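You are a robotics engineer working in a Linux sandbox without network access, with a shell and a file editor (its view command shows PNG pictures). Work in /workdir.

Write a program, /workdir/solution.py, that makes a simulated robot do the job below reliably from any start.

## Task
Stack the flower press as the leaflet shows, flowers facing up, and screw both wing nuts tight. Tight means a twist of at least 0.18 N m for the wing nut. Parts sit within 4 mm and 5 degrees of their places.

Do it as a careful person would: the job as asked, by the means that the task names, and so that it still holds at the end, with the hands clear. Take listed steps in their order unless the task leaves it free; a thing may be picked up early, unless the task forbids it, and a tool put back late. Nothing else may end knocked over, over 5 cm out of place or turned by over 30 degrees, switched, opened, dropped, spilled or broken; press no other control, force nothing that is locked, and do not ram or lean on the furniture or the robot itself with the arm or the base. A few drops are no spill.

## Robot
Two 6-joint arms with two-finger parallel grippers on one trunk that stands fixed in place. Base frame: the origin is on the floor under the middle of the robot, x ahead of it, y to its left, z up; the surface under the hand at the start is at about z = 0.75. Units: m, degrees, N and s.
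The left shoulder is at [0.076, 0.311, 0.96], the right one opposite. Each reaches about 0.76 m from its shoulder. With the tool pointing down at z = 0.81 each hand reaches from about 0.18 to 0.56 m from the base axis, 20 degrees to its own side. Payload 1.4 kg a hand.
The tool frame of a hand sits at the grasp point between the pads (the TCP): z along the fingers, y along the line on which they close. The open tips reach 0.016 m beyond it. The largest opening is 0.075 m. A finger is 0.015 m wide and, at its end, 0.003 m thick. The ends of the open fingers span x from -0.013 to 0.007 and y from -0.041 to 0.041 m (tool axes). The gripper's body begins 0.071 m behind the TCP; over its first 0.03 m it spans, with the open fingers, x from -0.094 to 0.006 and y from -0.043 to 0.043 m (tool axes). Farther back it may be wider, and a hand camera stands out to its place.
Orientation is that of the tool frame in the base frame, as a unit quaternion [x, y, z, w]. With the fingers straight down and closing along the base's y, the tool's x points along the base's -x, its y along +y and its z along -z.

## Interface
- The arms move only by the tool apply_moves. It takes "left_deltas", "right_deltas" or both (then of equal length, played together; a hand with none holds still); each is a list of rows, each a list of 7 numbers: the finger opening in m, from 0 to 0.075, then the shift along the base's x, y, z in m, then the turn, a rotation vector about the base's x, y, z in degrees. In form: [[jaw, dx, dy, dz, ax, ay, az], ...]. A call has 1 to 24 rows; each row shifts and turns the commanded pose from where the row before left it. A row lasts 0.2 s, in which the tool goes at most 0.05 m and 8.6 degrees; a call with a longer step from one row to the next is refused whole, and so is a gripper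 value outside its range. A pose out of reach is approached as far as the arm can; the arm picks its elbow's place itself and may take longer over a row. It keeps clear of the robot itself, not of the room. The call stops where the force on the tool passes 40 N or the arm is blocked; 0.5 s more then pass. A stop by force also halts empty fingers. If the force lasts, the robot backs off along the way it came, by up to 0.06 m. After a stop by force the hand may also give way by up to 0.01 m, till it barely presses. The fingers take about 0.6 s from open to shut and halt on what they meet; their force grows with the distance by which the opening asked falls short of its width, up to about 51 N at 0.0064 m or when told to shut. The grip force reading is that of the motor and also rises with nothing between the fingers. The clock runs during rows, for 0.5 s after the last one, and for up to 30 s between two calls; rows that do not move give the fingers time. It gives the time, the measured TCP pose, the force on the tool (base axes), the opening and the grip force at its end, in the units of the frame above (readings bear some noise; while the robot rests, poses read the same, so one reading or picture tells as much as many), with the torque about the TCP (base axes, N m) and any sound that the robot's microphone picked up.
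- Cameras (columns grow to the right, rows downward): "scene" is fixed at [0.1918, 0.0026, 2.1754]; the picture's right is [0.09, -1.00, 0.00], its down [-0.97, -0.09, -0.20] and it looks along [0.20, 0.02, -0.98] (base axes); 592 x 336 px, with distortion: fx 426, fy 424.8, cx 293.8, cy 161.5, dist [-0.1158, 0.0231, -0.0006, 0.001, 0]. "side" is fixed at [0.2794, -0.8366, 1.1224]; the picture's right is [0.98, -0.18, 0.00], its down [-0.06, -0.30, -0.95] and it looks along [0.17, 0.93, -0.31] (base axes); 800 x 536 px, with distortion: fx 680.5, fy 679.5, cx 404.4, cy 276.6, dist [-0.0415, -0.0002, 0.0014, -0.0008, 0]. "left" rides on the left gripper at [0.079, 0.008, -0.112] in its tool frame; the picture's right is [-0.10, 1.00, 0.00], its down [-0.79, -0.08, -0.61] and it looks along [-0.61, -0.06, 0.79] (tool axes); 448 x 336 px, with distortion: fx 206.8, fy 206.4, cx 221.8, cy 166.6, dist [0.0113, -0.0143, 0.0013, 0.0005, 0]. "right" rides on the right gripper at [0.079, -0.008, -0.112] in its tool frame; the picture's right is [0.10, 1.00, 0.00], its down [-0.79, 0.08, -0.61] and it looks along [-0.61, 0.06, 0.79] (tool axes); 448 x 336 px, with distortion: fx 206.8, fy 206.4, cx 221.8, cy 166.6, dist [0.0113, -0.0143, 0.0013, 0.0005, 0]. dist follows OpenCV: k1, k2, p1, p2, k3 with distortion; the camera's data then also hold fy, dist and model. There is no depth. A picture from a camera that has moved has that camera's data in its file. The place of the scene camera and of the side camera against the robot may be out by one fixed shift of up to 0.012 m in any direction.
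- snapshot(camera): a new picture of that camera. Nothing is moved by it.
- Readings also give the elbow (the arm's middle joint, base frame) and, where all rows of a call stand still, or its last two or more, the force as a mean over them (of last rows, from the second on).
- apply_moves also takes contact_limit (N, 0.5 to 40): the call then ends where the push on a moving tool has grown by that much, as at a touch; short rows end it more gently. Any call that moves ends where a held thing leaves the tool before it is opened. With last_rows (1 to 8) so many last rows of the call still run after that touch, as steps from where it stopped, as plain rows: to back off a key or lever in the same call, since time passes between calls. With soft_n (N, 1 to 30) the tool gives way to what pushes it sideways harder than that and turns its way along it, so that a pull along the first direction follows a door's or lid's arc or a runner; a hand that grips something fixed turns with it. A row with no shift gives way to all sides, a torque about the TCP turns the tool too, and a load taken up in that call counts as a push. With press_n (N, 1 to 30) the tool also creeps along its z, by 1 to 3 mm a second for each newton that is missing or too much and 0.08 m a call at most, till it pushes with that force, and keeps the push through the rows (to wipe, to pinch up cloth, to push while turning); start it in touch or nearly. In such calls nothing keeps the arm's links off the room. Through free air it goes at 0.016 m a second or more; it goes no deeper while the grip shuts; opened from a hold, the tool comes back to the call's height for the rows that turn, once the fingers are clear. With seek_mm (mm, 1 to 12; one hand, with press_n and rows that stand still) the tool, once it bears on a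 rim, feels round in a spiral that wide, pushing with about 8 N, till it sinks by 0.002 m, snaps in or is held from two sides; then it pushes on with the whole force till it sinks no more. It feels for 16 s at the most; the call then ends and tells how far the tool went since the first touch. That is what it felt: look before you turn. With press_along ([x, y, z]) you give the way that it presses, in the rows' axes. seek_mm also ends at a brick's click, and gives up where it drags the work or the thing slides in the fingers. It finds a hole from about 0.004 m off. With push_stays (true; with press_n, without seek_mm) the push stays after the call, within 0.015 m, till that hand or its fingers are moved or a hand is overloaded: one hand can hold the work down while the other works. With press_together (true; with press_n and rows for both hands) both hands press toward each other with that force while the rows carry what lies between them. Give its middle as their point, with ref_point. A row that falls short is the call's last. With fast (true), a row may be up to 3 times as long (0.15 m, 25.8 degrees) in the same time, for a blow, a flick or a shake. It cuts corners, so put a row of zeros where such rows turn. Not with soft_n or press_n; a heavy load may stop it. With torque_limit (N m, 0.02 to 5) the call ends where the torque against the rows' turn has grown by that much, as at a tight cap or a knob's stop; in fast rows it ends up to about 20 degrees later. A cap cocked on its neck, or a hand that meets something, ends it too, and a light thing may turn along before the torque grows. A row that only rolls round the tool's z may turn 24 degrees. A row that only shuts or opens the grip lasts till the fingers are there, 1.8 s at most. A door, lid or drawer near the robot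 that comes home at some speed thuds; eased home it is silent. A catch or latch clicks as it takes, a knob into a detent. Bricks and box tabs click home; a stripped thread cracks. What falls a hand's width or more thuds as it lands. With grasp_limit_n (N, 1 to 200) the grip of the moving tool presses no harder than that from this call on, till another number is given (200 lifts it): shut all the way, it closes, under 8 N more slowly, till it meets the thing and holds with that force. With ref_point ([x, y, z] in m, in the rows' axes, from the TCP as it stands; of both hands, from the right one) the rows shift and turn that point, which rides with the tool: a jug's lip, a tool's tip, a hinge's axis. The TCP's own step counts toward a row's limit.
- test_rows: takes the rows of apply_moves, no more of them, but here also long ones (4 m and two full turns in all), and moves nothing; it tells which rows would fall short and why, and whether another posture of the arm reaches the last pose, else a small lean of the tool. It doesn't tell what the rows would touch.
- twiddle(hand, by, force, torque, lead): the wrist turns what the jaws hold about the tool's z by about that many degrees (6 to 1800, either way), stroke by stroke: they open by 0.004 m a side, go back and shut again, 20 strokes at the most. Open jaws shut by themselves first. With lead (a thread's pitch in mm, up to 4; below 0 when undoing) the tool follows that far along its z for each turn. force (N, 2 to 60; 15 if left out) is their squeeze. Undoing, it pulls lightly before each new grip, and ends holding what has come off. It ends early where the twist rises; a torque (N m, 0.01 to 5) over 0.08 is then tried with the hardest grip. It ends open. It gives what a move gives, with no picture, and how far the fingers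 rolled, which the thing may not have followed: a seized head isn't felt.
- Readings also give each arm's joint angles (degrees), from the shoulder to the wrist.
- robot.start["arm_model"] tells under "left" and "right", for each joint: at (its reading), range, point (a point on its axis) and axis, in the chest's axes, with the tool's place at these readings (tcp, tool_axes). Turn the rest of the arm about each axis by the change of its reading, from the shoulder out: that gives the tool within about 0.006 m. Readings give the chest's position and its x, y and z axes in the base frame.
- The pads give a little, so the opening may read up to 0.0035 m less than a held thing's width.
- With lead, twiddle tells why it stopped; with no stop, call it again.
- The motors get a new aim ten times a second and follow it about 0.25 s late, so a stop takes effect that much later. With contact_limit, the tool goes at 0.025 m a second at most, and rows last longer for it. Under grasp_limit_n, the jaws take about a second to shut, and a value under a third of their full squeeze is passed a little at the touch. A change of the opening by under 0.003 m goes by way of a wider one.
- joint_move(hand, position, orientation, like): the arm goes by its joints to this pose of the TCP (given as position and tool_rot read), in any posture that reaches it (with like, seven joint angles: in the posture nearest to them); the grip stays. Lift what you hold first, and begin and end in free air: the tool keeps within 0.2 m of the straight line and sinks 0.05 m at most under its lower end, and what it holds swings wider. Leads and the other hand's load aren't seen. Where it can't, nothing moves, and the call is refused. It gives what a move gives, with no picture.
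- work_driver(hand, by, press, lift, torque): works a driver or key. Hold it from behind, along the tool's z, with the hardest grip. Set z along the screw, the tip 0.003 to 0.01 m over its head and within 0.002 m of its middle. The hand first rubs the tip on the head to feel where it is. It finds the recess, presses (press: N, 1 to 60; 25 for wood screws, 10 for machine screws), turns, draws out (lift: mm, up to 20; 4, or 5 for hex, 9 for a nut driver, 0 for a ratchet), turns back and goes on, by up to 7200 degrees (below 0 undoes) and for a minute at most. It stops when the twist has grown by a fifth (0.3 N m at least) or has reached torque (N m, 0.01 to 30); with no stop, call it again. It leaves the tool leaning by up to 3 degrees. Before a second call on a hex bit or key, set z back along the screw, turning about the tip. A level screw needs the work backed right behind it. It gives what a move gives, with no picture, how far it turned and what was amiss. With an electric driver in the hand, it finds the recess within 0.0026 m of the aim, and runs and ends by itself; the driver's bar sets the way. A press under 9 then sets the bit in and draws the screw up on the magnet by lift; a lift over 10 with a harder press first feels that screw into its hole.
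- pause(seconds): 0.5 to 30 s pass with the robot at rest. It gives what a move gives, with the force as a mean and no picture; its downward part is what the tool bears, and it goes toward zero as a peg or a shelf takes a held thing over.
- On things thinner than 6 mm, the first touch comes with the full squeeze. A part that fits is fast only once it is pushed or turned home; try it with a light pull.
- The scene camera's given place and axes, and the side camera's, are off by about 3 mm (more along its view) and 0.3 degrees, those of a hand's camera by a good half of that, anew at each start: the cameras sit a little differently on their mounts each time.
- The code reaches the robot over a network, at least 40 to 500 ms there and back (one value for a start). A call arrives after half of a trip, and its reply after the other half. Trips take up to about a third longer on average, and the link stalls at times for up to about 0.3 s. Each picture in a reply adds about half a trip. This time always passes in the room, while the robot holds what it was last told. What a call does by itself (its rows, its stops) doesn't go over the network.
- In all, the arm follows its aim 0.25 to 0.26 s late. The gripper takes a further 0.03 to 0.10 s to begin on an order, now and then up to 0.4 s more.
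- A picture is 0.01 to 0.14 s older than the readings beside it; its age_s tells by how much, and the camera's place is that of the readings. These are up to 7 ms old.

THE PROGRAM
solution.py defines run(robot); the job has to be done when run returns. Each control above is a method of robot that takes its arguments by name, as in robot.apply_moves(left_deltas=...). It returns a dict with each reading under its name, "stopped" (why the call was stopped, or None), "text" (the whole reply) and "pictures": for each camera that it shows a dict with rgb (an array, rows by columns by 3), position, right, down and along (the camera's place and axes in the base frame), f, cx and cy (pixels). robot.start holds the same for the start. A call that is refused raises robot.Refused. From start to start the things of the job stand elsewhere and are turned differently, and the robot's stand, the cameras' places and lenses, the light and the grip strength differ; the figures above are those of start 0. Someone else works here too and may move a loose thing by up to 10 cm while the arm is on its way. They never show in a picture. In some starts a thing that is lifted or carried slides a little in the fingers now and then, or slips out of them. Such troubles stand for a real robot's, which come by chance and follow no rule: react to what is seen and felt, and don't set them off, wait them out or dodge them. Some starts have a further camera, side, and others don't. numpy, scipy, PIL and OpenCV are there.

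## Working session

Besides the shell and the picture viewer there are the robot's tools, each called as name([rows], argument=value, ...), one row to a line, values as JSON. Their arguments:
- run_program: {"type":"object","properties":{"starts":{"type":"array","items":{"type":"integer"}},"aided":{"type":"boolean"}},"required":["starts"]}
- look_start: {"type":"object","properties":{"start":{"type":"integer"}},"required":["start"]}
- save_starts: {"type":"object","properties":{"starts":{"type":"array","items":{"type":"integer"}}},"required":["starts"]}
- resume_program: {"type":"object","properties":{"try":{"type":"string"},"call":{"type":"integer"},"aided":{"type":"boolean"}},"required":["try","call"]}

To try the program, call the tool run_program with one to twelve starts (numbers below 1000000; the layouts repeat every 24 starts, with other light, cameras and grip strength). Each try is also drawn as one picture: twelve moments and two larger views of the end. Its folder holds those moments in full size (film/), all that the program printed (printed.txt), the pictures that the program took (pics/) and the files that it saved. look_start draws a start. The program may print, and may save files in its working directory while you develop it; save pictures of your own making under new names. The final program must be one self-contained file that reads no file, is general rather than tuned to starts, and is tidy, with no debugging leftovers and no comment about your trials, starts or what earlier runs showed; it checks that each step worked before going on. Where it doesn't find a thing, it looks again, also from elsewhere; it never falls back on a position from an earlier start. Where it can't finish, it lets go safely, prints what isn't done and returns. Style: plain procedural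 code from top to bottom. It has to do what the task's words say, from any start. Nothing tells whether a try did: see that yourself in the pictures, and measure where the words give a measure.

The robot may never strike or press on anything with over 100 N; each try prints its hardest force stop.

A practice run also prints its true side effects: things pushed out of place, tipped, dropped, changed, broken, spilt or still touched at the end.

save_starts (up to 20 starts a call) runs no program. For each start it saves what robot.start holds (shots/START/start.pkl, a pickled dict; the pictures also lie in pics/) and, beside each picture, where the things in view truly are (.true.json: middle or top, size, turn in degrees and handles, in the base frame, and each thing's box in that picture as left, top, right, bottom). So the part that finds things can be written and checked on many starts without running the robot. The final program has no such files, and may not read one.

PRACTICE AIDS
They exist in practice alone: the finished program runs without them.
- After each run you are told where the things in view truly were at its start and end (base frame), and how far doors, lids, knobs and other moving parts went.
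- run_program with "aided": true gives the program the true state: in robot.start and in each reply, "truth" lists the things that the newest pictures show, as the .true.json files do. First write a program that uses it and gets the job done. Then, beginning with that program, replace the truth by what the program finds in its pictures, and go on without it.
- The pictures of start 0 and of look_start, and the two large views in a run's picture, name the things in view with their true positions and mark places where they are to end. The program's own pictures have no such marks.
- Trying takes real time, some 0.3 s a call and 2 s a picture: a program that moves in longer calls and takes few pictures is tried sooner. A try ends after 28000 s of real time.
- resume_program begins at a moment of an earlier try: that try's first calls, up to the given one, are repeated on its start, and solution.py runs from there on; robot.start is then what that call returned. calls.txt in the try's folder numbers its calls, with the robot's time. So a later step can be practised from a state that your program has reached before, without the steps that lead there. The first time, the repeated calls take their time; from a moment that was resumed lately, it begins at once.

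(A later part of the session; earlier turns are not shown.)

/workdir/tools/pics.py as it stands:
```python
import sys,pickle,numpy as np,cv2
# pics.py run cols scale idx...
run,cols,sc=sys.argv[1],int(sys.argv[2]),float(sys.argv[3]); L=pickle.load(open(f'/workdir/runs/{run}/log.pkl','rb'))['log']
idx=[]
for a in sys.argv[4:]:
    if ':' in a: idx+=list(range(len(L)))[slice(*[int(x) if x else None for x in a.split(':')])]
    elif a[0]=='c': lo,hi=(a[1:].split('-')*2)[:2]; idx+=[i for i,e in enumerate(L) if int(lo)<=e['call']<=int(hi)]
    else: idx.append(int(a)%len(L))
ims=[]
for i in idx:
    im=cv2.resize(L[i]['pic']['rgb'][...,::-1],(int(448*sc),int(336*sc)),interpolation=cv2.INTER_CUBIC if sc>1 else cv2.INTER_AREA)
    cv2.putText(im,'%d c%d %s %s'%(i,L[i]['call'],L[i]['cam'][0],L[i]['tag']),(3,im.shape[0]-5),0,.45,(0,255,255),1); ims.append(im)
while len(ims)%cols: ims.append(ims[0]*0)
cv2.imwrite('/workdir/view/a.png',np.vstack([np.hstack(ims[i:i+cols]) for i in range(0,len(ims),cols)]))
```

```bash
cd /workdir; head -32 runs/014_start2/printed.txt; python3 tools/pics.py 014_start2 4 1 2 3 4 7 -7 -4 -2 -1
```

```text
[94 254s] plan left spacer r 0.350 score -0.1 [66.  0.  0.]
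[96 260s] look left spacer ('1.00', [-0.9, -0.3, 0.4, 0.12, -0.28, -0.02])
[106 286s] gaps [[15.5, 2.3, 38.1], [15.2, 3.4, 47.1]] lag [0.9, 1.9, 1.9]
[108 289s] gaps [[5.0, -2.9, 13.8], [4.8, -4.8, 21.2]] lag [-2.8, 0.4, -1.9]
[110 292s] gaps [[-0.8, 2.7, 11.0], [-1.1, 3.5, 21.4]] lag [-1.0, 1.2, -1.2]
[112 294s] gaps [[-1.8, 0.6, 5.7], [-2.1, 1.6, 17.0]] lag [-1.9, 1.5, -0.7]
[114 298s] gaps [[1.0, 3.2, 2.4], [0.7, 2.6, 12.7]] lag [0.9, 2.0, 10.1]
[116 302s] gaps [[1.6, 2.0, 3.0], [1.3, 1.9, 13.0]] lag [1.3, 1.7, 9.8]
[118 306s] gaps [[2.4, 1.3, 2.8], [1.9, 1.9, 15.2]] lag [1.2, -0.1, 9.9]
[120 311s] gaps [[3.4, -1.1, 1.6], [3.4, -2.5, 6.5]] lag [-0.5, -0.4, 10.0]
[122 315s] gaps [[2.3, 0.7, 1.9], [2.2, -0.5, 7.6]] lag [-1.1, -0.3, 9.9]
[124 319s] gaps [[-0.7, 2.4, 2.3], [-1.0, 2.9, 11.2]] lag [0.2, -0.3, 10.0]
[126 324s] gaps [[-2.7, -2.4, 1.7], [-2.9, -2.1, 9.4]] lag [-1.7, 2.6, 9.9]
[128 328s] gaps [[2.0, 4.3, 2.2], [1.7, 5.1, 11.5]] lag [1.5, 1.3, 10.3]
[130 333s] gaps [[1.4, 2.3, 2.7], [1.1, 2.3, 11.9]] lag [0.4, 1.8, 10.1]
[132 337s] gaps [[2.4, 3.7, 2.5], [2.0, 3.5, 13.5]] lag [0.6, 0.7, 10.1]
[134 341s] gaps [[2.1, 3.3, 2.4], [1.8, 3.0, 12.5]] lag [0.9, -0.6, 10.1]
[136 346s] gaps [[-0.8, -1.2, -5.2], [-1.0, -1.3, 3.2]] lag [-1.1, -0.3, 3.2]
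[138 349s] gaps [[-1.6, 0.6, -11.6], [-1.6, 0.5, -12.7]] lag [-2.0, 1.0, 0.3]
[140 351s] gaps [[0.3, 0.7, -21.3], [0.3, 0.7, -21.4]] lag [-1.9, 0.9, 1.8]
[142 354s] gaps [[1.3, 1.2, -33.1], [1.3, 0.6, -30.2]] lag [-1.4, 0.8, 2.7]
[146 361s] checkpoint s1
[149 369s] plan right pink r 0.446 score -1.4 [93. -0.  0.]
[152 380s] look right pink ('1.00', [-1.4, 0.3, -1.0, 0.71, 0.32, 0.17])
[161 399s] gaps [[19.9, -2.1, 36.9], [19.7, -2.4, 46.6]] lag [0.9, -0.5, 2.3]
[163 402s] gaps [[4.3, 5.6, 11.1], [4.2, 4.9, 17.0]] lag [-2.6, 1.1, -3.6]
[165 404s] gaps [[1.1, -0.8, 10.8], [0.7, -1.9, 22.8]] lag [-2.4, 1.0, -3.3]
[167 407s] gaps [[1.4, -1.1, 8.9], [0.8, -2.3, 22.1]] lag [-2.2, 1.0, 0.9]
[169 410s] gaps [[1.1, -3.7, 3.5], [0.9, -3.6, 12.0]] lag [1.0, 1.4, 12.7]
[171 414s] gaps [[-0.7, -0.6, -7.8], [-0.8, 0.5, -3.2]] lag [0.8, -0.3, 2.8]
[173 417s] gaps [[-0.3, 0.1, -8.8], [-0.3, 0.6, -6.8]] lag [0.3, -1.5, 1.1]
[175 420s] gaps [[0.1, 1.0, -20.2], [-0.0, 0.9, -27.3]] lag [-0.2, -2.4, 2.0]
```

View /workdir/view/a.png

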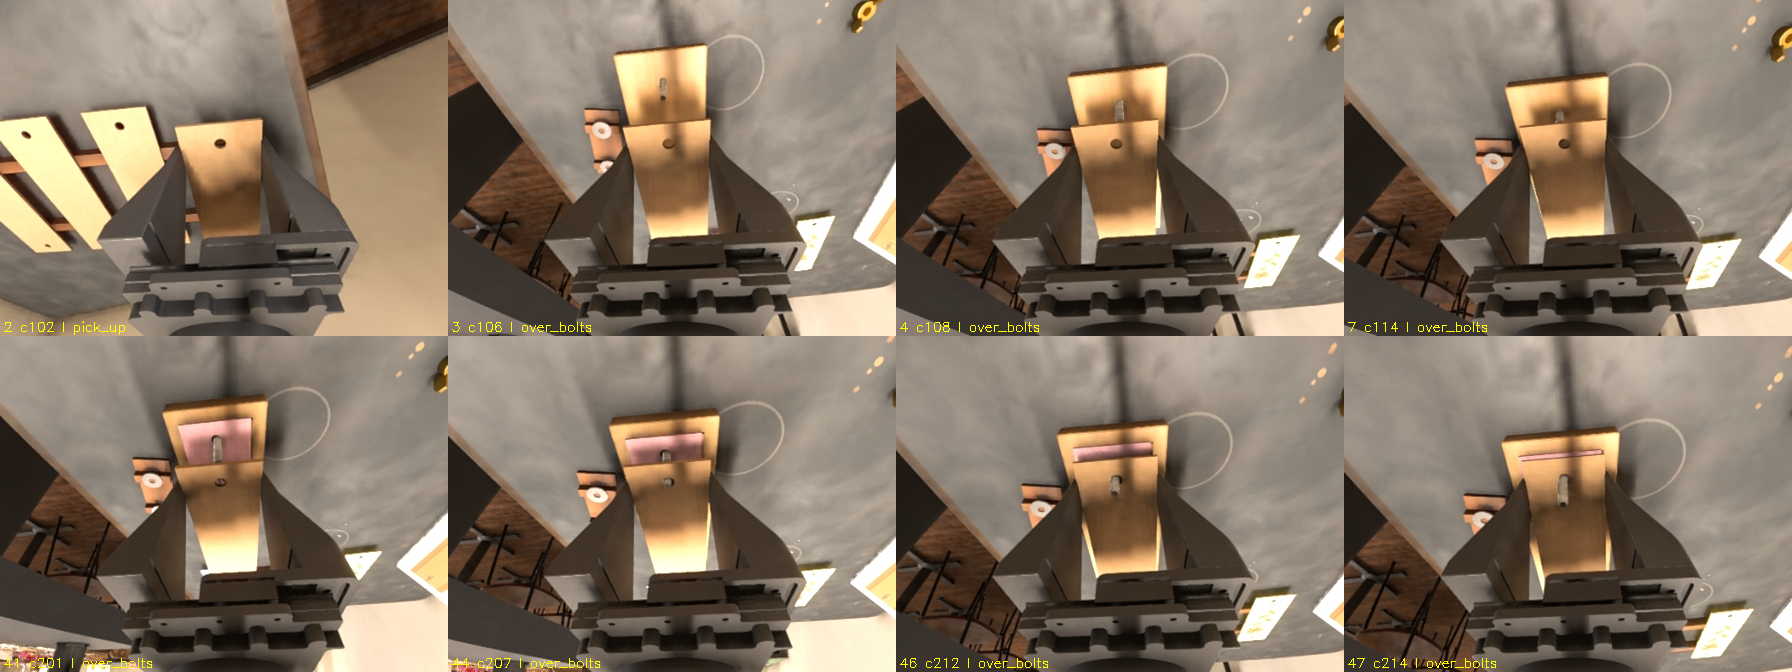

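```bash
cd /workdir && ls && wc -l src/* probes/* tools/* && cat src/10_core.py
```

```text
__pycache__
pics
probes
runs
shots
solution.py
src
start0
tools
view
    342 src/10_core.py
    314 src/20_vision.py
     92 src/25_table.py
    105 src/30_calib.py
    152 src/40_handle.py
    119 src/45_arrange.py
    128 src/50_stack.py
     35 src/95_dev.py
     22 probes/arr.py
     12 probes/blk.py
     21 probes/cal.py
     12 probes/hooks.py
      5 probes/stk.py
      0 tools/__pycache__
      5 tools/build.sh
     17 tools/cal0.py
     29 tools/cal1.py
     21 tools/cal2.py
     23 tools/cal3.py
     27 tools/dev.py
     64 tools/fit0.py
     36 tools/geo.py
     19 tools/kin.py
      1 tools/last.sh
     49 tools/lib0.py
     72 tools/lib1.py
     18 tools/mont.py
     12 tools/nut0.py
     12 tools/nut1.py
     14 tools/pics.py
     46 tools/plan0.py
     40 tools/plan1.py
     21 tools/plot0.py
     13 tools/tab0.py
     17 tools/vis0.py
     20 tools/wall0.py
   1935 totalwc: tools/__pycache__: Is a directory
```

```bash
cd /workdir && cat src/20_vision.py
```

```text
# ---------------------------------------------------------------- pictures

def given_pose(picture):
    pose = shift(*picture['position'])
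    pose[:3, :3] = Rotation.from_matrix(np.array([picture[axis] for axis in ('right', 'down', 'along')]).T).as_matrix()
    return pose


def camera_on(hand, tool, errors=None):
    errors = state['errors'][hand] if errors is None else errors
    return tool @ state['mount'][hand] @ twist(errors[13:19])


def project(view, points):
    local = apply(inverse(view['at']), points)
    depth = np.maximum(local[..., 2], 1e-3)
    x, y = local[..., 0] / depth, local[..., 1] / depth
    lens = view['lens']
    k1, k2, p1, p2, k3 = lens.get('dist', np.zeros(5))
    r2 = np.minimum(x * x + y * y, 2.5)
    radial = 1 + r2 * (k1 + r2 * (k2 + r2 * k3))
    u = x * radial + 2 * p1 * x * y + p2 * (r2 + 2 * x * x)
    v = y * radial + 2 * p2 * x * y + p1 * (r2 + 2 * y * y)
    return np.stack([lens['f'] * u + lens['cx'], lens.get('fy', lens['f']) * v + lens['cy']], -1)


def sample(image, pixels, border=cv2.BORDER_REPLICATE):
    grid = np.clip(pixels, -999, 9999).astype(np.float32).reshape(len(pixels), -1, 2)
    return cv2.remap(image, grid, None, cv2.INTER_LINEAR, borderMode=border).reshape(pixels.shape[:-1] + image.shape[2:])


def seen(view, pixels):
    return sample(view['clear'], pixels, cv2.BORDER_CONSTANT) > 0.99


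def without(view, *bodies, margin=3):
    """The view, less what these convex bodies (arrays of points) hide."""
    hidden = np.zeros(view['clear'].shape, np.uint8)
    for points in bodies:
        depth = apply(inverse(view['at']), points)[:, 2] - 0.01
        front, behind = np.flatnonzero(depth > 0), np.flatnonzero(depth <= 0)
        if not len(front):
            continue
        cuts = [(points[i] * depth[j] - points[j] * depth[i]) / (depth[j] - depth[i]) for i in front for j in behind]
        pixels = project(view, np.array([*points[front], *cuts]))
        hull = cv2.convexHull(pixels.round().astype(np.int32))
        cv2.fillPoly(hidden, [hull], 1)
        cv2.polylines(hidden, [hull], True, 1, max(1, 2 * margin - 1))
    return {**view, 'clear': view['clear'] * (1 - hidden)}


def gripper_bodies(opening):
    """The fingers and the gripper's body, as points in the tool frame."""
    finger = [(0.004, 0, 0.016), (-0.006, 0, 0.016), (0.004, 0.003, 0.016), (0.004, 0.014, -0.03),
              (0.004, 0.026, -0.064), (0.004, 0, -0.064), (-0.04, 0.003, -0.028), (-0.088, 0.008, -0.06)]
    body = [(x, y, z) for x in (0.004, -0.094) for y in (-0.045, 0.045) for z in (-0.064, -0.13)]
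    return [np.array(body)] + [(np.array(finger) + [0, opening / 2, 0]) * [1, side, 1] for side in (1, -1)]


def arm_bodies(hand):
    """The links of an arm, as points in the base frame."""
    tool = tool_at(hand)
    centre = apply(tool, -WRIST_TO_TCP)
    joints = [shoulder(hand), state['reply'][hand + '_elbow'], centre - 0.074 * tool[:3, 2], centre - [0, 0, 0.11]]
    ball = np.array(list(itertools.product((-0.04, 0.04), repeat=3)))
    links = [np.r_[ball + a, ball + b] for a, b in zip(joints, joints[1:])]
    return links + [apply(tool, body) for body in (*gripper_bodies(OPEN), ball / 2 + state['mount'][hand][:3, 3])]


def take_view(camera):
    picture = state['robot'].snapshot(camera=camera)['pictures'][camera]
    image = picture['rgb'].astype(np.float32)
    clear = np.zeros(image.shape[:2], np.float32)
    clear[2:-2, 2:-2] = 1
    view = {'camera': camera, 'image': image, 'clear': clear, 'bloom': 0.0,
            'lens': {key: picture[key] for key in ('f', 'fy', 'cx', 'cy', 'dist') if key in picture}}
    if camera not in SIDE:
        view.update(given=given_pose(picture), at=given_pose(picture) @ twist(state['scene_twist']))
        return without(view, *arm_bodies('left'), *arm_bodies('right'), margin=1)
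    reading = given_pose(picture) @ inverse(state['mount'][camera])
    tool = true_pose(camera, reading)
    view.update(reading=reading, tool=tool, at=camera_on(camera, tool), bloom=state['errors'][camera][19])
    return without(view, *(apply(tool, body) for body in gripper_bodies(width_of(camera))), margin=5)


def from_above(view, frame, size, step):
    """The picture laid on the xy plane of a frame (rows along x), and where it is valid."""
    x, y = np.meshgrid(*(np.arange(-s / 2, s / 2 + step / 2, step) for s in size), indexing='ij')
    pixels = project(view, apply(frame, np.stack([x, y, 0 * x], -1)))
    return sample(view['image'], pixels), seen(view, pixels)


# ---------------------------------------------------------------- fitting outlines

def outline(kind, step=0.005, holes=True):
    """Points round a part's top face, their outward normals, and the side (4: a hole) of each."""
    length, width, _ = SIZE[kind]
    rows = []
    for side, (nx, ny) in enumerate([(1, 0), (-1, 0), (0, 1), (0, -1)]):
        half = (width if nx else length) / 2 - 0.004
        for s in np.linspace(-half, half, int(2 * half / step * (1.5 if nx else 1)) + 1):
            rows.append((nx * length / 2 + abs(ny) * s, ny * width / 2 + abs(nx) * s, 0, nx, ny, 0, side))
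    if holes and kind != 'base':
        for x, angle in itertools.product((BOLT_X, -BOLT_X), np.arange(12) * np.pi / 6):
            nx, ny = np.cos(angle), np.sin(angle)
            rows.append((x - nx * HOLE_RADIUS, -ny * HOLE_RADIUS, 0, nx, ny, 0, 4))
    rows = np.array(rows)
    return rows[:, :3], rows[:, 3:6], rows[:, 6].astype(int)


def contrast(inside, outside, any_colour):
    """How much an edge stands out; a face counts as brighter than its visible sides and the table."""
    step = inside - outside
    brighter = step.mean(-1)
    return np.where(any_colour, np.maximum(brighter, 0.8 * np.sqrt((step ** 2).mean(-1))), brighter)


def measure_edges(view, pose, model, reach):
    """Look for each edge point up to reach pixels along its normal.

    Gives the pixels by which the edge lies outside the model (nan where there is none), their
    derivatives by a twist of the part, and which points are in view.
    """
    local, local_normals, sides = model
    points, normals = apply(pose, local), local_normals @ pose[:3, :3].T
    pixels = project(view, points)
    moves = np.stack([project(view, points + 1e-4 * axis) - pixels for axis in pose[:3, :3].T], -1) / 1e-4
    along = np.einsum('nij,nj->ni', moves, np.cross([0, 0, 1], local_normals))
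    across = np.stack([along[:, 1], -along[:, 0]], -1) / (np.linalg.norm(along, axis=1, keepdims=True) + 1e-9)
    gradient = np.einsum('ni,nij->nj', across, moves)
    flip = np.sign((gradient * local_normals).sum(1, keepdims=True))
    across, gradient = across * flip, gradient * flip

    offsets = np.arange(-reach - 1.25, reach + 1.3, 0.5)
    image = cv2.GaussianBlur(view['image'], (0, 0), 0.5 + reach / 12)
    profile = sample(image, pixels[:, None] + across[:, None] * offsets[:, None])
    side_hidden = (((view['at'][:3, 3] - points) * normals).sum(1) < 0) & (sides < 4)
    strength = contrast(profile[:, :-3], profile[:, 3:], side_hidden[:, None])
    middles = offsets[1:-4] + 0.75
    before, here, after = strength[:, :-2], strength[:, 1:-1], strength[:, 2:]
    peaks = (here >= before) & (here > after) & (here > 5)
    merit = np.where(peaks, np.sqrt(np.clip(here, 0, 60)) * np.exp(-0.8 * (middles / reach) ** 2), 0)
    best = np.arange(len(local)), merit.argmax(1)
    found = middles[best[1]] + 0.25 * (before - after)[best] / np.minimum((before - 2 * here + after)[best], -1e-6)
    visible = seen(view, pixels) & seen(view, pixels + 2 * across) & seen(view, pixels - 2 * across)
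    visible &= (sides < 4) | ((gradient * local_normals).sum(1) * HOLE_RADIUS > 2)
    usable = visible & (merit[best] > 0) & seen(view, pixels + across * np.clip(found, -reach, reach)[:, None])
    return np.where(usable, found - view['bloom'], np.nan), np.c_[gradient, np.cross(local, gradient)], visible


def weights_for(misses, scale):
    return np.where(np.isnan(misses), 0, 1 / (1 + (np.nan_to_num(misses) / scale) ** 2) ** 2)


def refine(view, part, freedom, reaches=(6, 4, 2.5, 2.5, 2), model=None):
    """Fit a part's pose to the edges in a view. Its 'fit' is the share of the outline that agrees."""
    model = outline(part['kind']) if model is None else model
    pose = part['at']
    for reach in reaches:
        misses, slopes, visible = measure_edges(view, pose, model, reach)
        step = np.zeros(6)
        for scale in (reach, reach / 2, reach / 3):
            weighted = slopes.T * weights_for(misses - slopes @ step, scale)
            pull = untwist(inverse(part['at']) @ pose) / freedom ** 2
            stiffness = weighted @ slopes + np.diag(freedom ** -2.0)
            step = np.linalg.solve(stiffness, weighted @ np.nan_to_num(misses) - pull)
        pose = pose @ twist(step)
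    agree = np.abs(np.nan_to_num(misses - slopes @ step, nan=9)) < 1
    sides = [agree[visible & (model[2] == side)] for side in range(5)]
    left = np.nan_to_num(misses - slopes @ step)
    equations = np.c_[slopes, np.ones(len(left)), left] * np.sqrt(weights_for(misses - slopes @ step, 0.7))[:, None]
    return {**part, 'at': pose, 'fit': agree.sum() / max(visible.sum(), 20), 'equations': equations,
            'doubt': np.sqrt(np.diag(inverse(stiffness))),
            'sides': np.array([s.mean() if len(s) > 3 else np.nan for s in sides])}


def sound(fit, least=0.75):
    return fit['fit'] > least and not np.any(fit['sides'][:4] < 0.35)


def search(view, parts, pivot, freedom, any_colour=False):
    """The twist about a pivot that lays the outlines of the parts best on the picture."""
    points, normals = [], []
    for part in parts:
        local, local_normals, sides = outline(part['kind'], 0.012, holes=False)
        local, local_normals = (np.r_[rows, rows[sides < 2]] for rows in (local, local_normals))
        pose = inverse(pivot) @ part['at']
        points.append(apply(pose, local))
        normals.append(local_normals @ pose[:3, :3].T)
    points, normals = np.concatenate(points), np.concatenate(normals)
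    image = cv2.GaussianBlur(view['image'], (0, 0), 1.2)
    dice = np.random.default_rng(0)
    mean, deviation = np.zeros(6), np.diag(freedom)
    for gap in np.linspace(max(0.007, freedom[0]), 0.002, 12):
        tries = mean + dice.standard_normal((400, 6)) @ deviation
        turns = Rotation.from_rotvec(tries[:, 3:]).as_matrix().transpose(0, 2, 1)
        pixels = [project(view, apply(pivot, (points + side * gap * normals) @ turns + tries[:, None, :3]))
                  for side in (-1, 1)]
        inside, outside = (sample(image, p) for p in pixels)
        evidence = np.clip(contrast(inside, outside, any_colour) / 40, -0.5, 1) * (inside.max(-1) > 90)
        scores = np.where(seen(view, pixels[0]) & seen(view, pixels[1]), evidence, 0.4).sum(1)
        elite = tries[np.argsort(((tries / freedom) ** 2).sum(1) * 0.5 - scores)[:25]]
        mean = elite.mean(0)
        deviation = np.linalg.cholesky(0.85 * np.cov(elite.T) + 0.15 * deviation.T @ deviation).T
    return pivot @ twist(mean) @ inverse(pivot)


# ---------------------------------------------------------------- the whole table

MAP_MIDDLE, MAP_SIZE, MAP_STEP = (0.54, 0.0), (0.72, 1.44), 0.002


def map_pixels(points):
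    """Column and row on the map of the table."""
    return ((np.asarray(points)[..., :2] - MAP_MIDDLE + np.array(MAP_SIZE) / 2) / MAP_STEP)[..., ::-1]


def table_map(view, z):
    return from_above(view, shift(*MAP_MIDDLE, z), MAP_SIZE, MAP_STEP)


def rectangles(image, bright):
    """The likeliest places on the map for bright rectangles of the parts' sizes, best first."""
    image = cv2.GaussianBlur(image, (0, 0), 0.7)
    dx, dy = (cv2.Sobel(image, -1, axis, 1 - axis, ksize=1) for axis in (0, 1))
    tensor = np.dstack([(dx * dx).sum(2), 2 * (dx * dy).sum(2), (dy * dy).sum(2)]).reshape(-1, 3)
    solid = cv2.morphologyEx(bright.astype(np.uint8), cv2.MORPH_CLOSE, np.ones((7, 7)))
    middles = np.flatnonzero(cv2.distanceTransform(solid, cv2.DIST_L2, 3) * MAP_STEP > 0.016)[::2]
    columns, candidates = image.shape[1], []
    for kind in ('base', 'board', 'spacer'):
        points, normals, sides = outline(kind, 0.016, holes=False)
        face = face_points({'kind': kind, 'at': np.eye(4)}, (0.9, 0.65), (5, 3))
        scores, angles = np.zeros(bright.size, np.float32), np.zeros(bright.size)
        for angle in range(0, 180, 2):
            rim, inside = ((apply(turn(angle), p)[:, :2] / MAP_STEP).round().astype(int) @ [columns, 1]
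                           for p in (points, face))
            spots = middles[solid.take(middles[:, None] + inside, mode='clip').sum(1) >= len(inside) - 1]
            nx, ny, _ = apply(turn(angle), normals).T
            power = (tensor.take(spots[:, None] + rim, axis=0, mode='clip') * np.c_[nx * nx, nx * ny, ny * ny]).sum(2)
            edge = [np.sqrt(np.clip(power[:, sides == side] / 2500, 0, 1)).mean(1) for side in range(4)]
            score = 0.2 * (edge[0] + edge[1]) + 0.6 * np.sqrt(edge[2] * edge[3])
            better = score > scores[spots]
            scores[spots[better]], angles[spots[better]] = score[better], angle
        scores = scores.reshape(bright.shape)
        for row, column in np.argwhere((scores > 0.55) & (scores == cv2.dilate(scores, np.ones((7, 7))))):
            x, y = np.array([row, column]) * MAP_STEP + MAP_MIDDLE - np.array(MAP_SIZE) / 2
            pose = shift(x, y, REST_TOP + 0.003) @ turn(angles[row * columns + column])
            candidates.append({'kind': kind, 'at': pose, 'score': scores[row, column]})
    return sorted(candidates, key=lambda candidate: -candidate['score'])


def colour_name(view, part):
    """Which blotter this is, told by its flower; 'spacer' for a plain face."""
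    pixels = project(view, face_points(part, (0.72, 0.7), (48, 13)))
    colours = sample(view['image'], pixels)[seen(view, pixels)]
    if len(colours) < 300:
        return None
    paper = np.percentile(colours, 75, axis=0)
    shade = np.log((colours + 8) / (paper + 8))
    tint = shade - shade.mean(1, keepdims=True)
    petals = (np.linalg.norm(tint, axis=1) > 0.12) & (tint[:, 1] < 0.4 * np.abs(tint).max(1)) & (shade.mean(1) < -0.12)
    if petals.mean() < 0.04:
        return 'spacer'
    red, green, blue = colours[petals].mean(0)
    hue = np.degrees(np.arctan2(np.sqrt(3) * (green - blue), 2 * red - green - blue))
    return 'yellow' if hue > 8 else 'pink' if hue > -45 else 'blue'


def overlap(part, other, margin=0.0):
    return (depth_inside(other, face_points(part)) > -margin).mean()


def light_and_dark(image, valid):
    """Masks of what is bright enough to be a part, and of what is as dark as the table."""
    light = image.max(2)
    rows, columns = (slice(*sorted(map_pixels([(0.34, -0.45), (0.68, 0.45)])[:, i].astype(int))) for i in (1, 0))
    usual = np.percentile(light[rows, columns][valid[rows, columns]], 40)
    ground = cv2.morphologyEx(cv2.blur(light, (7, 7)), cv2.MORPH_OPEN, np.ones((91, 91)))
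    dark = light < 1.25 * np.clip(ground, 0.85 * usual, 1.2 * usual) + 8
    pale = cv2.morphologyEx((~dark | ~valid).astype(np.uint8), cv2.MORPH_CLOSE, np.ones((5, 5)))
    leaflet_and_walls = cv2.morphologyEx(pale, cv2.MORPH_OPEN, np.ones((81, 81))) > 0
    return ~dark & valid & ~leaflet_and_walls, dark & valid


def find_parts(view):
    """The base, the board and the plates that a view of the whole table shows."""
    image, valid = table_map(view, REST_TOP + 0.003)
    bright, dark = light_and_dark(image, valid)
    candidates = rectangles(image, bright)
    for part in candidates:
        local, normals, _ = outline(part['kind'], 0.01, holes=False)
        part['apart'] = sample(dark.astype(np.float32), map_pixels(apply(part['at'], local + 0.012 * normals))).mean()
    found = []
    for kind, least_score, least_apart in (('base', 0.72, 0.6), ('spacer', 0.85, 0.7), ('board', 0.62, 0.2),
                                           ('spacer', 0.75, 0.55)):
        for part in candidates:
            if part['kind'] != kind or part['score'] < least_score or part['apart'] < least_apart:
                continue
            if any(overlap(part, other) > (0.5 if other['kind'] == 'base' else 0.75) for other in found):
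                continue
            fit = refine(view, part, spread([5, 5, 0.1], [0.1, 0.1, 3]), (2, 1.5, 1.5))
            if kind == 'board' and (colour_name(view, fit) in BLOTTERS or np.any(fit['sides'][:2] < 0.2)):
                continue
            found.append(fit)
            if kind != 'spacer':
                break
    bare = without(view, *(corners(part) for part in found if part['kind'] == 'board'), margin=2)
    found = [{**part, 'kind': colour_name(bare, part)} if part['kind'] == 'spacer' else part for part in found]
    for part in found:
        part['covered'] = any(other['kind'] == 'board' and other is not part and overlap(other, part, 0.004) > 0
                              for other in found if part['kind'])
    return [part for part in found if part['kind']]
```

```bash
cd /workdir && cat src/10_core.py
```

```text
"""Stack the flower press, put on the washers and tighten the wing nuts.

Lengths are in metres and angles in degrees, unless a name says otherwise. A pose is a
4 x 4 matrix. The pose of a part is that of the middle of its top face, x along its length.
"""
import itertools

import cv2
import numpy as np
from scipy import ndimage
from scipy.spatial.transform import Rotation

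SIDE = {'left': 1, 'right': -1}
TABLE = 0.75
REST_TOP = TABLE + 0.012
BOLT_X = 0.085
BOLT_HEIGHT = 0.040
HOLE_RADIUS = 0.004
BLOTTERS = ('pink', 'yellow', 'blue')
LEAFLET_ORDER = ('spacer', 'pink', 'spacer', 'yellow', 'spacer', 'blue', 'spacer', 'board')
SIZE = {'base': (0.22, 0.08, 0.015), 'board': (0.22, 0.058, 0.012), 'spacer': (0.2, 0.056, 0.003),
        **{colour: (0.2, 0.056, 0.002) for colour in BLOTTERS}}

UPPER_ARM, FOREARM, ELBOW_STRAIGHT = 0.264, 0.25224, np.radians(13.76)
WRIST_TO_TCP = np.array([0.044, 0.0, 0.1663])
OPEN, TIP = 0.075, 0.016
# Centre and radius of balls round the hand's camera, the gripper's body and the wrist.
HAND_BALLS = np.array([(0.079, 0, -0.112, 0.025), (-0.085, 0.04, -0.085, 0.02), (-0.085, -0.04, -0.085, 0.02),
                       (0, 0.04, -0.085, 0.02), (0, -0.04, -0.085, 0.02), (-0.044, 0, -0.24, 0.08)])

state = {}


class Trouble(Exception):
    """A step did not work out."""


# ---------------------------------------------------------------- geometry

def shift(x=0.0, y=0.0, z=0.0):
    pose = np.eye(4)
    pose[:3, 3] = x, y, z
    return pose


def spin(axis, radians):
    pose = np.eye(4)
    i, j = (axis + 1) % 3, (axis + 2) % 3
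    pose[i, i] = pose[j, j] = np.cos(radians)
    pose[j, i] = np.sin(radians)
    pose[i, j] = -pose[j, i]
    return pose


def turn(degrees):
    return spin(2, np.radians(degrees))


def twist(motion):
    """The pose for a shift and a rotation vector in radians."""
    pose = shift(*motion[:3])
    pose[:3, :3] = Rotation.from_rotvec(motion[3:]).as_matrix()
    return pose


def untwist(pose):
    return np.r_[pose[:3, 3], Rotation.from_matrix(pose[:3, :3]).as_rotvec()]


def spread(mm, degrees):
    """Standard deviations for a twist."""
    return np.r_[np.ones(3) * mm / 1000, np.radians(np.ones(3) * degrees)]


def inverse(pose):
    return np.linalg.inv(pose)


def apply(pose, points):
    return np.asarray(points) @ pose[:3, :3].T + pose[:3, 3]


def wrap(degrees, period=360):
    return (degrees + period / 2) % period - period / 2


def yaw_of(pose):
    return np.degrees(np.arctan2(-pose[0, 1], pose[1, 1]))


def level(pose, z):
    return shift(*pose[:2, 3], z) @ turn(yaw_of(pose))


def distance(a, b):
    """The horizontal distance between two poses."""
    return np.linalg.norm(a[:2, 3] - b[:2, 3])


def hang(heading, pitch=0.0, roll=0.0):
    """The tool pointing down, its camera behind; pitch leans the fingers ahead, roll to the left."""
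    return turn(heading) @ spin(0, np.radians(roll)) @ spin(1, np.radians(180 - pitch))


def corners(part, margin=0.0):
    length, width, thickness = SIZE[part['kind']]
    x, y = length / 2 + margin, width / 2 + margin
    top = [(x, y), (-x, y), (-x, -y), (x, -y)]
    return apply(part['at'], [(*point, z) for z in (0, -thickness) for point in top])


def depth_inside(part, points):
    """How far points lie inside the footprint of a part; below 0 outside."""
    local = apply(inverse(level(part['at'], 0)), points)[..., :2]
    beyond = np.abs(local) - np.array(SIZE[part['kind']][:2]) / 2
    return -np.linalg.norm(np.maximum(beyond, 0), axis=-1) - np.minimum(beyond.max(-1), 0)


def face_points(part, fraction=(1.0, 1.0), count=(21, 7)):
    x, y = (np.linspace(-0.5, 0.5, n) * f * s for n, f, s in zip(count, fraction, SIZE[part['kind']]))
    return apply(part['at'], [(i, j, 0) for i in x for j in y])


# ---------------------------------------------------------------- the arms' kinematics

def shoulder(hand):
    return np.array([0.06, 0.3 * SIDE[hand], 0.96])


def forward(hand, joints):
    azimuth, lift, elbow, wrist, sway, roll = joints
    return (shift(*shoulder(hand)) @ spin(2, azimuth) @ shift(x=0.02) @ spin(1, lift) @ shift(z=UPPER_ARM)
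            @ spin(1, elbow - ELBOW_STRAIGHT) @ shift(z=FOREARM) @ spin(1, wrist + ELBOW_STRAIGHT)
            @ shift(z=0.074) @ spin(0, -sway) @ spin(2, -roll) @ shift(*WRIST_TO_TCP))


def backward(hand, pose):
    """Joint angles in radians for a pose, or an array of poses; out of reach the elbow comes out straight."""
    x, y, z = np.moveaxis(pose[..., :3, 3] - pose[..., :3, :3] @ WRIST_TO_TCP - shoulder(hand), -1, 0)
    azimuth = np.arctan2(y, x)
    cos, sin = np.cos(azimuth)[..., None], np.sin(azimuth)[..., None]
    ahead, left = cos * pose[..., 0, :] + sin * pose[..., 1, :], cos * pose[..., 1, :] - sin * pose[..., 0, :]
    slope = np.arctan2(ahead[..., 2], pose[..., 2, 2]) % (2 * np.pi)
    out, up = np.hypot(x, y) - 0.02 - 0.074 * np.sin(slope), z - 0.074 * np.cos(slope)
    bend = np.arccos(np.clip((out ** 2 + up ** 2 - UPPER_ARM ** 2 - FOREARM ** 2) / (2 * UPPER_ARM * FOREARM), -1, 1))
    lift = np.arctan2(out, up) - np.arctan2(FOREARM * np.sin(bend), UPPER_ARM + FOREARM * np.cos(bend))
    elbow = bend + ELBOW_STRAIGHT
    return np.stack([azimuth, lift, elbow, slope - lift - elbow, np.arcsin(left[..., 2]),
                     -np.arctan2(left[..., 0], left[..., 1])], -1)


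# An arm's errors: joint offsets, sag of four joints, a shift of the tool, a twist of the camera
# on its mount, and the pixels by which bright faces bloom in its pictures.
ERROR_SPREAD = np.r_[np.radians([1.5, 1.5, 2, 4, 3, 3, 1, 1, 1, 1]), [0.005] * 3, spread(2.5, 0.25), 0.4]
MIDDLE_JOINTS = np.radians([0, 10, 100, 70, 0, 0])


def joint_errors(joints, errors):
    lift, elbow, wrist, sway, roll = joints[1:]
    hand_lever = np.sin(lift + elbow + wrist)
    fore_lever = np.sin(lift + elbow - ELBOW_STRAIGHT) - 1 + 0.4 * hand_lever
    levers = [np.sin(lift) + 0.6 * fore_lever, fore_lever, hand_lever, np.sin(sway)]
    return errors[:6] + np.r_[0, errors[6:10] * levers, 0]


def arm_shift(hand, errors):
    bent = MIDDLE_JOINTS + joint_errors(MIDDLE_JOINTS, errors)
    return shift(*(forward(hand, MIDDLE_JOINTS) - forward(hand, bent))[:3, 3] + errors[10:13])


def true_pose(hand, reading, errors=None):
    errors = state['errors'][hand] if errors is None else errors
    joints = backward(hand, reading)
    bent = forward(hand, joints + joint_errors(joints, errors))
    return arm_shift(hand, errors) @ bent @ inverse(forward(hand, joints)) @ reading


def joints_for(hand, pose):
    """What the joints read when the tool truly is at this pose."""
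    errors = state['errors'][hand]
    joints = backward(hand, inverse(state['shift'][hand]) @ pose)
    return joints - joint_errors(joints - joint_errors(joints, errors), errors)


def wall_gap(poses):
    return state['wall'] - (poses[..., 1, :3] @ HAND_BALLS[:, :3].T + HAND_BALLS[:, 3]).max(-1) - poses[..., 1, 3]


def ease(hand, poses):
    """By how many degrees the joints stay inside their working range; below 0 a pose is out of reach."""
    joints = np.degrees(backward(hand, inverse(state['shift'][hand]) @ poses))
    margin = np.minimum(joints - [-100, -50, 34, -80, -78, -110], [100, 110, 160, 80, 78, 110] - joints).min(-1)
    return np.minimum(margin, 1000 * wall_gap(poses))


def azimuth_of(hand, pose):
    x, y = pose[:2, 3] - shoulder(hand)[:2]
    return np.degrees(np.arctan2(y, x))


def radius_of(hand, pose):
    return np.linalg.norm(pose[:2, 3] - shoulder(hand)[:2])


# ---------------------------------------------------------------- moving

def reading_of(hand):
    pose = shift(*state['reply'][hand + '_position'])
    pose[:3, :3] = Rotation.from_quat(state['reply'][hand + '_tool_rot']).as_matrix()
    return pose


def tool_at(hand):
    return true_pose(hand, reading_of(hand))


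def aim_of(hand):
    return true_pose(hand, state['command'][hand])


def width_of(hand):
    return state['reply'][hand + '_width']


def follow(hand, poses, **options):
    """Play true tool poses, one a row. Returns why the robot stopped early, or None."""
    commands = [state['command'][hand]] + [forward(hand, joints_for(hand, pose)) for pose in poses]
    rows = []
    for old, new in zip(commands, commands[1:]):
        step = np.r_[new[:3, 3] - old[:3, 3], np.degrees(untwist(new @ inverse(old))[3:])]
        count = int(max(np.linalg.norm(step[:3]) / 0.048, np.linalg.norm(step[3:]) / 8.4)) + 1
        rows += [[state['jaw'][hand], *(step / count).tolist()]] * count
    state['command'][hand] = commands[-1]
    for first in range(0, len(rows), 24):
        state['reply'] = state['robot'].apply_moves(**{hand + '_deltas': rows[first:first + 24]}, **options)
        if state['reply']['stopped']:
            state['command'][hand] = reading_of(hand)
            break
    return state['reply']['stopped']


def to_polar(hand, pose):
    centre = apply(pose, -WRIST_TO_TCP) - shoulder(hand)
    azimuth, heading = np.degrees(np.arctan2(centre[1], centre[0])), yaw_of(pose)
    local = turn(-heading) @ pose
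    pitch, roll = np.arctan2(local[0, 2], -local[0, 0]), np.arcsin(local[2, 1])
    return np.array([azimuth, np.hypot(*centre[:2]), pose[2, 3], wrap(heading - azimuth), *np.degrees([pitch, roll])])


def from_polar(hand, polar):
    azimuth, radius, z, heading, pitch, roll = polar
    pose = hang(azimuth + heading, pitch, roll)
    pose[:3, 3] = shoulder(hand) + turn(azimuth)[:3, 0] * radius + pose[:3, :3] @ WRIST_TO_TCP
    pose[2, 3] = z
    return pose


def eased(count):
    t = np.arange(1, count + 1) / count
    return t ** 3 * (10 - 15 * t + 6 * t * t)


def path(hand, start, goal, speed=0.2, least=3):
    """A smooth way that swings the wrist round the shoulder, so that it stays in reach."""
    a, b = to_polar(hand, start), to_polar(hand, goal)
    swing = np.linalg.norm((b - a)[3:] + [b[0] - a[0], 0, 0])
    seconds = max(np.linalg.norm((goal - start)[:3, 3]) / speed, swing / (200 * speed)) * 1.9
    return [from_polar(hand, a + (b - a) * t) for t in eased(max(least, int(np.ceil(seconds / 0.2))))]


def move(hand, *goals, speed=0.2, jaw=None, settle=0):
    if jaw is not None:
        state['jaw'][hand] = jaw
    poses = [aim_of(hand)]
    for goal in goals:
        poses += path(hand, poses[-1], goal, speed)
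    stopped = follow(hand, poses[1:] + poses[-1:] * settle)
    if stopped:
        raise Trouble(f'the {hand} arm was stopped: {stopped}')


def within_reach(hand, pose, margin=0):
    """The pose, drawn in toward the shoulder as far as the elbow needs."""
    polar = to_polar(hand, pose)
    while polar[1] > 0.25 and np.degrees(joints_for(hand, from_polar(hand, polar))[2]) < 30 + margin:
        polar[1] -= 0.002
    return from_polar(hand, polar)


def raised(hand, pose, by):
    return within_reach(hand, shift(z=by) @ pose)


def travel(hand, goal, height=0.86, speed=0.2, jaw=None, settle=2):
    """Go up, across and down."""
    stops = [raised(hand, pose, height - pose[2, 3]) for pose in (aim_of(hand), goal) if pose[2, 3] < height - 0.005]
    move(hand, *stops, goal, speed=speed, jaw=jaw, settle=settle)


def nudge(pose, goal, actual, gain=1.0):
    """Correct a pose by the way from actual to goal."""
    moved = twist(np.r_[0, 0, 0, gain * untwist(goal @ inverse(actual))[3:]]) @ pose
    moved[:3, 3] = pose[:3, 3] + gain * (goal - actual)[:3, 3]
    return moved


def steer(hand, goal, speed=0.1, gain=1.0):
    """Move the command by the way that the tool still has to go."""
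    move(hand, nudge(aim_of(hand), goal, tool_at(hand), gain), speed=speed, settle=1)


def trim(hand, goal, tolerance=0.0015):
    """Work off what the soft joints leave of a move."""
    for _ in range(4):
        error = untwist(inverse(goal) @ tool_at(hand))
        if np.linalg.norm(error[:3]) < tolerance and np.linalg.norm(error[3:]) < np.radians(0.8):
            break
        steer(hand, goal, gain=0.8)


def set_jaw(hand, opening, **options):
    state['jaw'][hand] = opening
    follow(hand, [aim_of(hand)], **options)
    return width_of(hand)


def park(hand):
    """Swing an arm out of the scene camera's view, keeping off the wall."""
    poses = [from_polar(hand, (azimuth * SIDE[hand], 0.24, 0.99, -20 * SIDE[hand], 0, 0)) for azimuth in (50, 40, 30, 20)]
    goal = next((pose for pose in poses if wall_gap(pose) > 0.015), poses[-1])
    if np.linalg.norm((goal - aim_of(hand))[:3, 3]) > 0.03:
        travel(hand, goal, settle=0)


def begin(robot):
    state.update(robot=robot, reply=robot.start, scene_twist=np.zeros(6), wall=0.5, stack=[], nuts=[], held=None,
                 errors={hand: np.zeros(len(ERROR_SPREAD)) for hand in SIDE},
                 shift={hand: np.eye(4) for hand in SIDE}, jaw={hand: OPEN for hand in SIDE})
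    state['command'] = {hand: reading_of(hand) for hand in SIDE}
    state['mount'] = {hand: inverse(reading_of(hand)) @ given_pose(robot.start['pictures'][hand]) for hand in SIDE}
```

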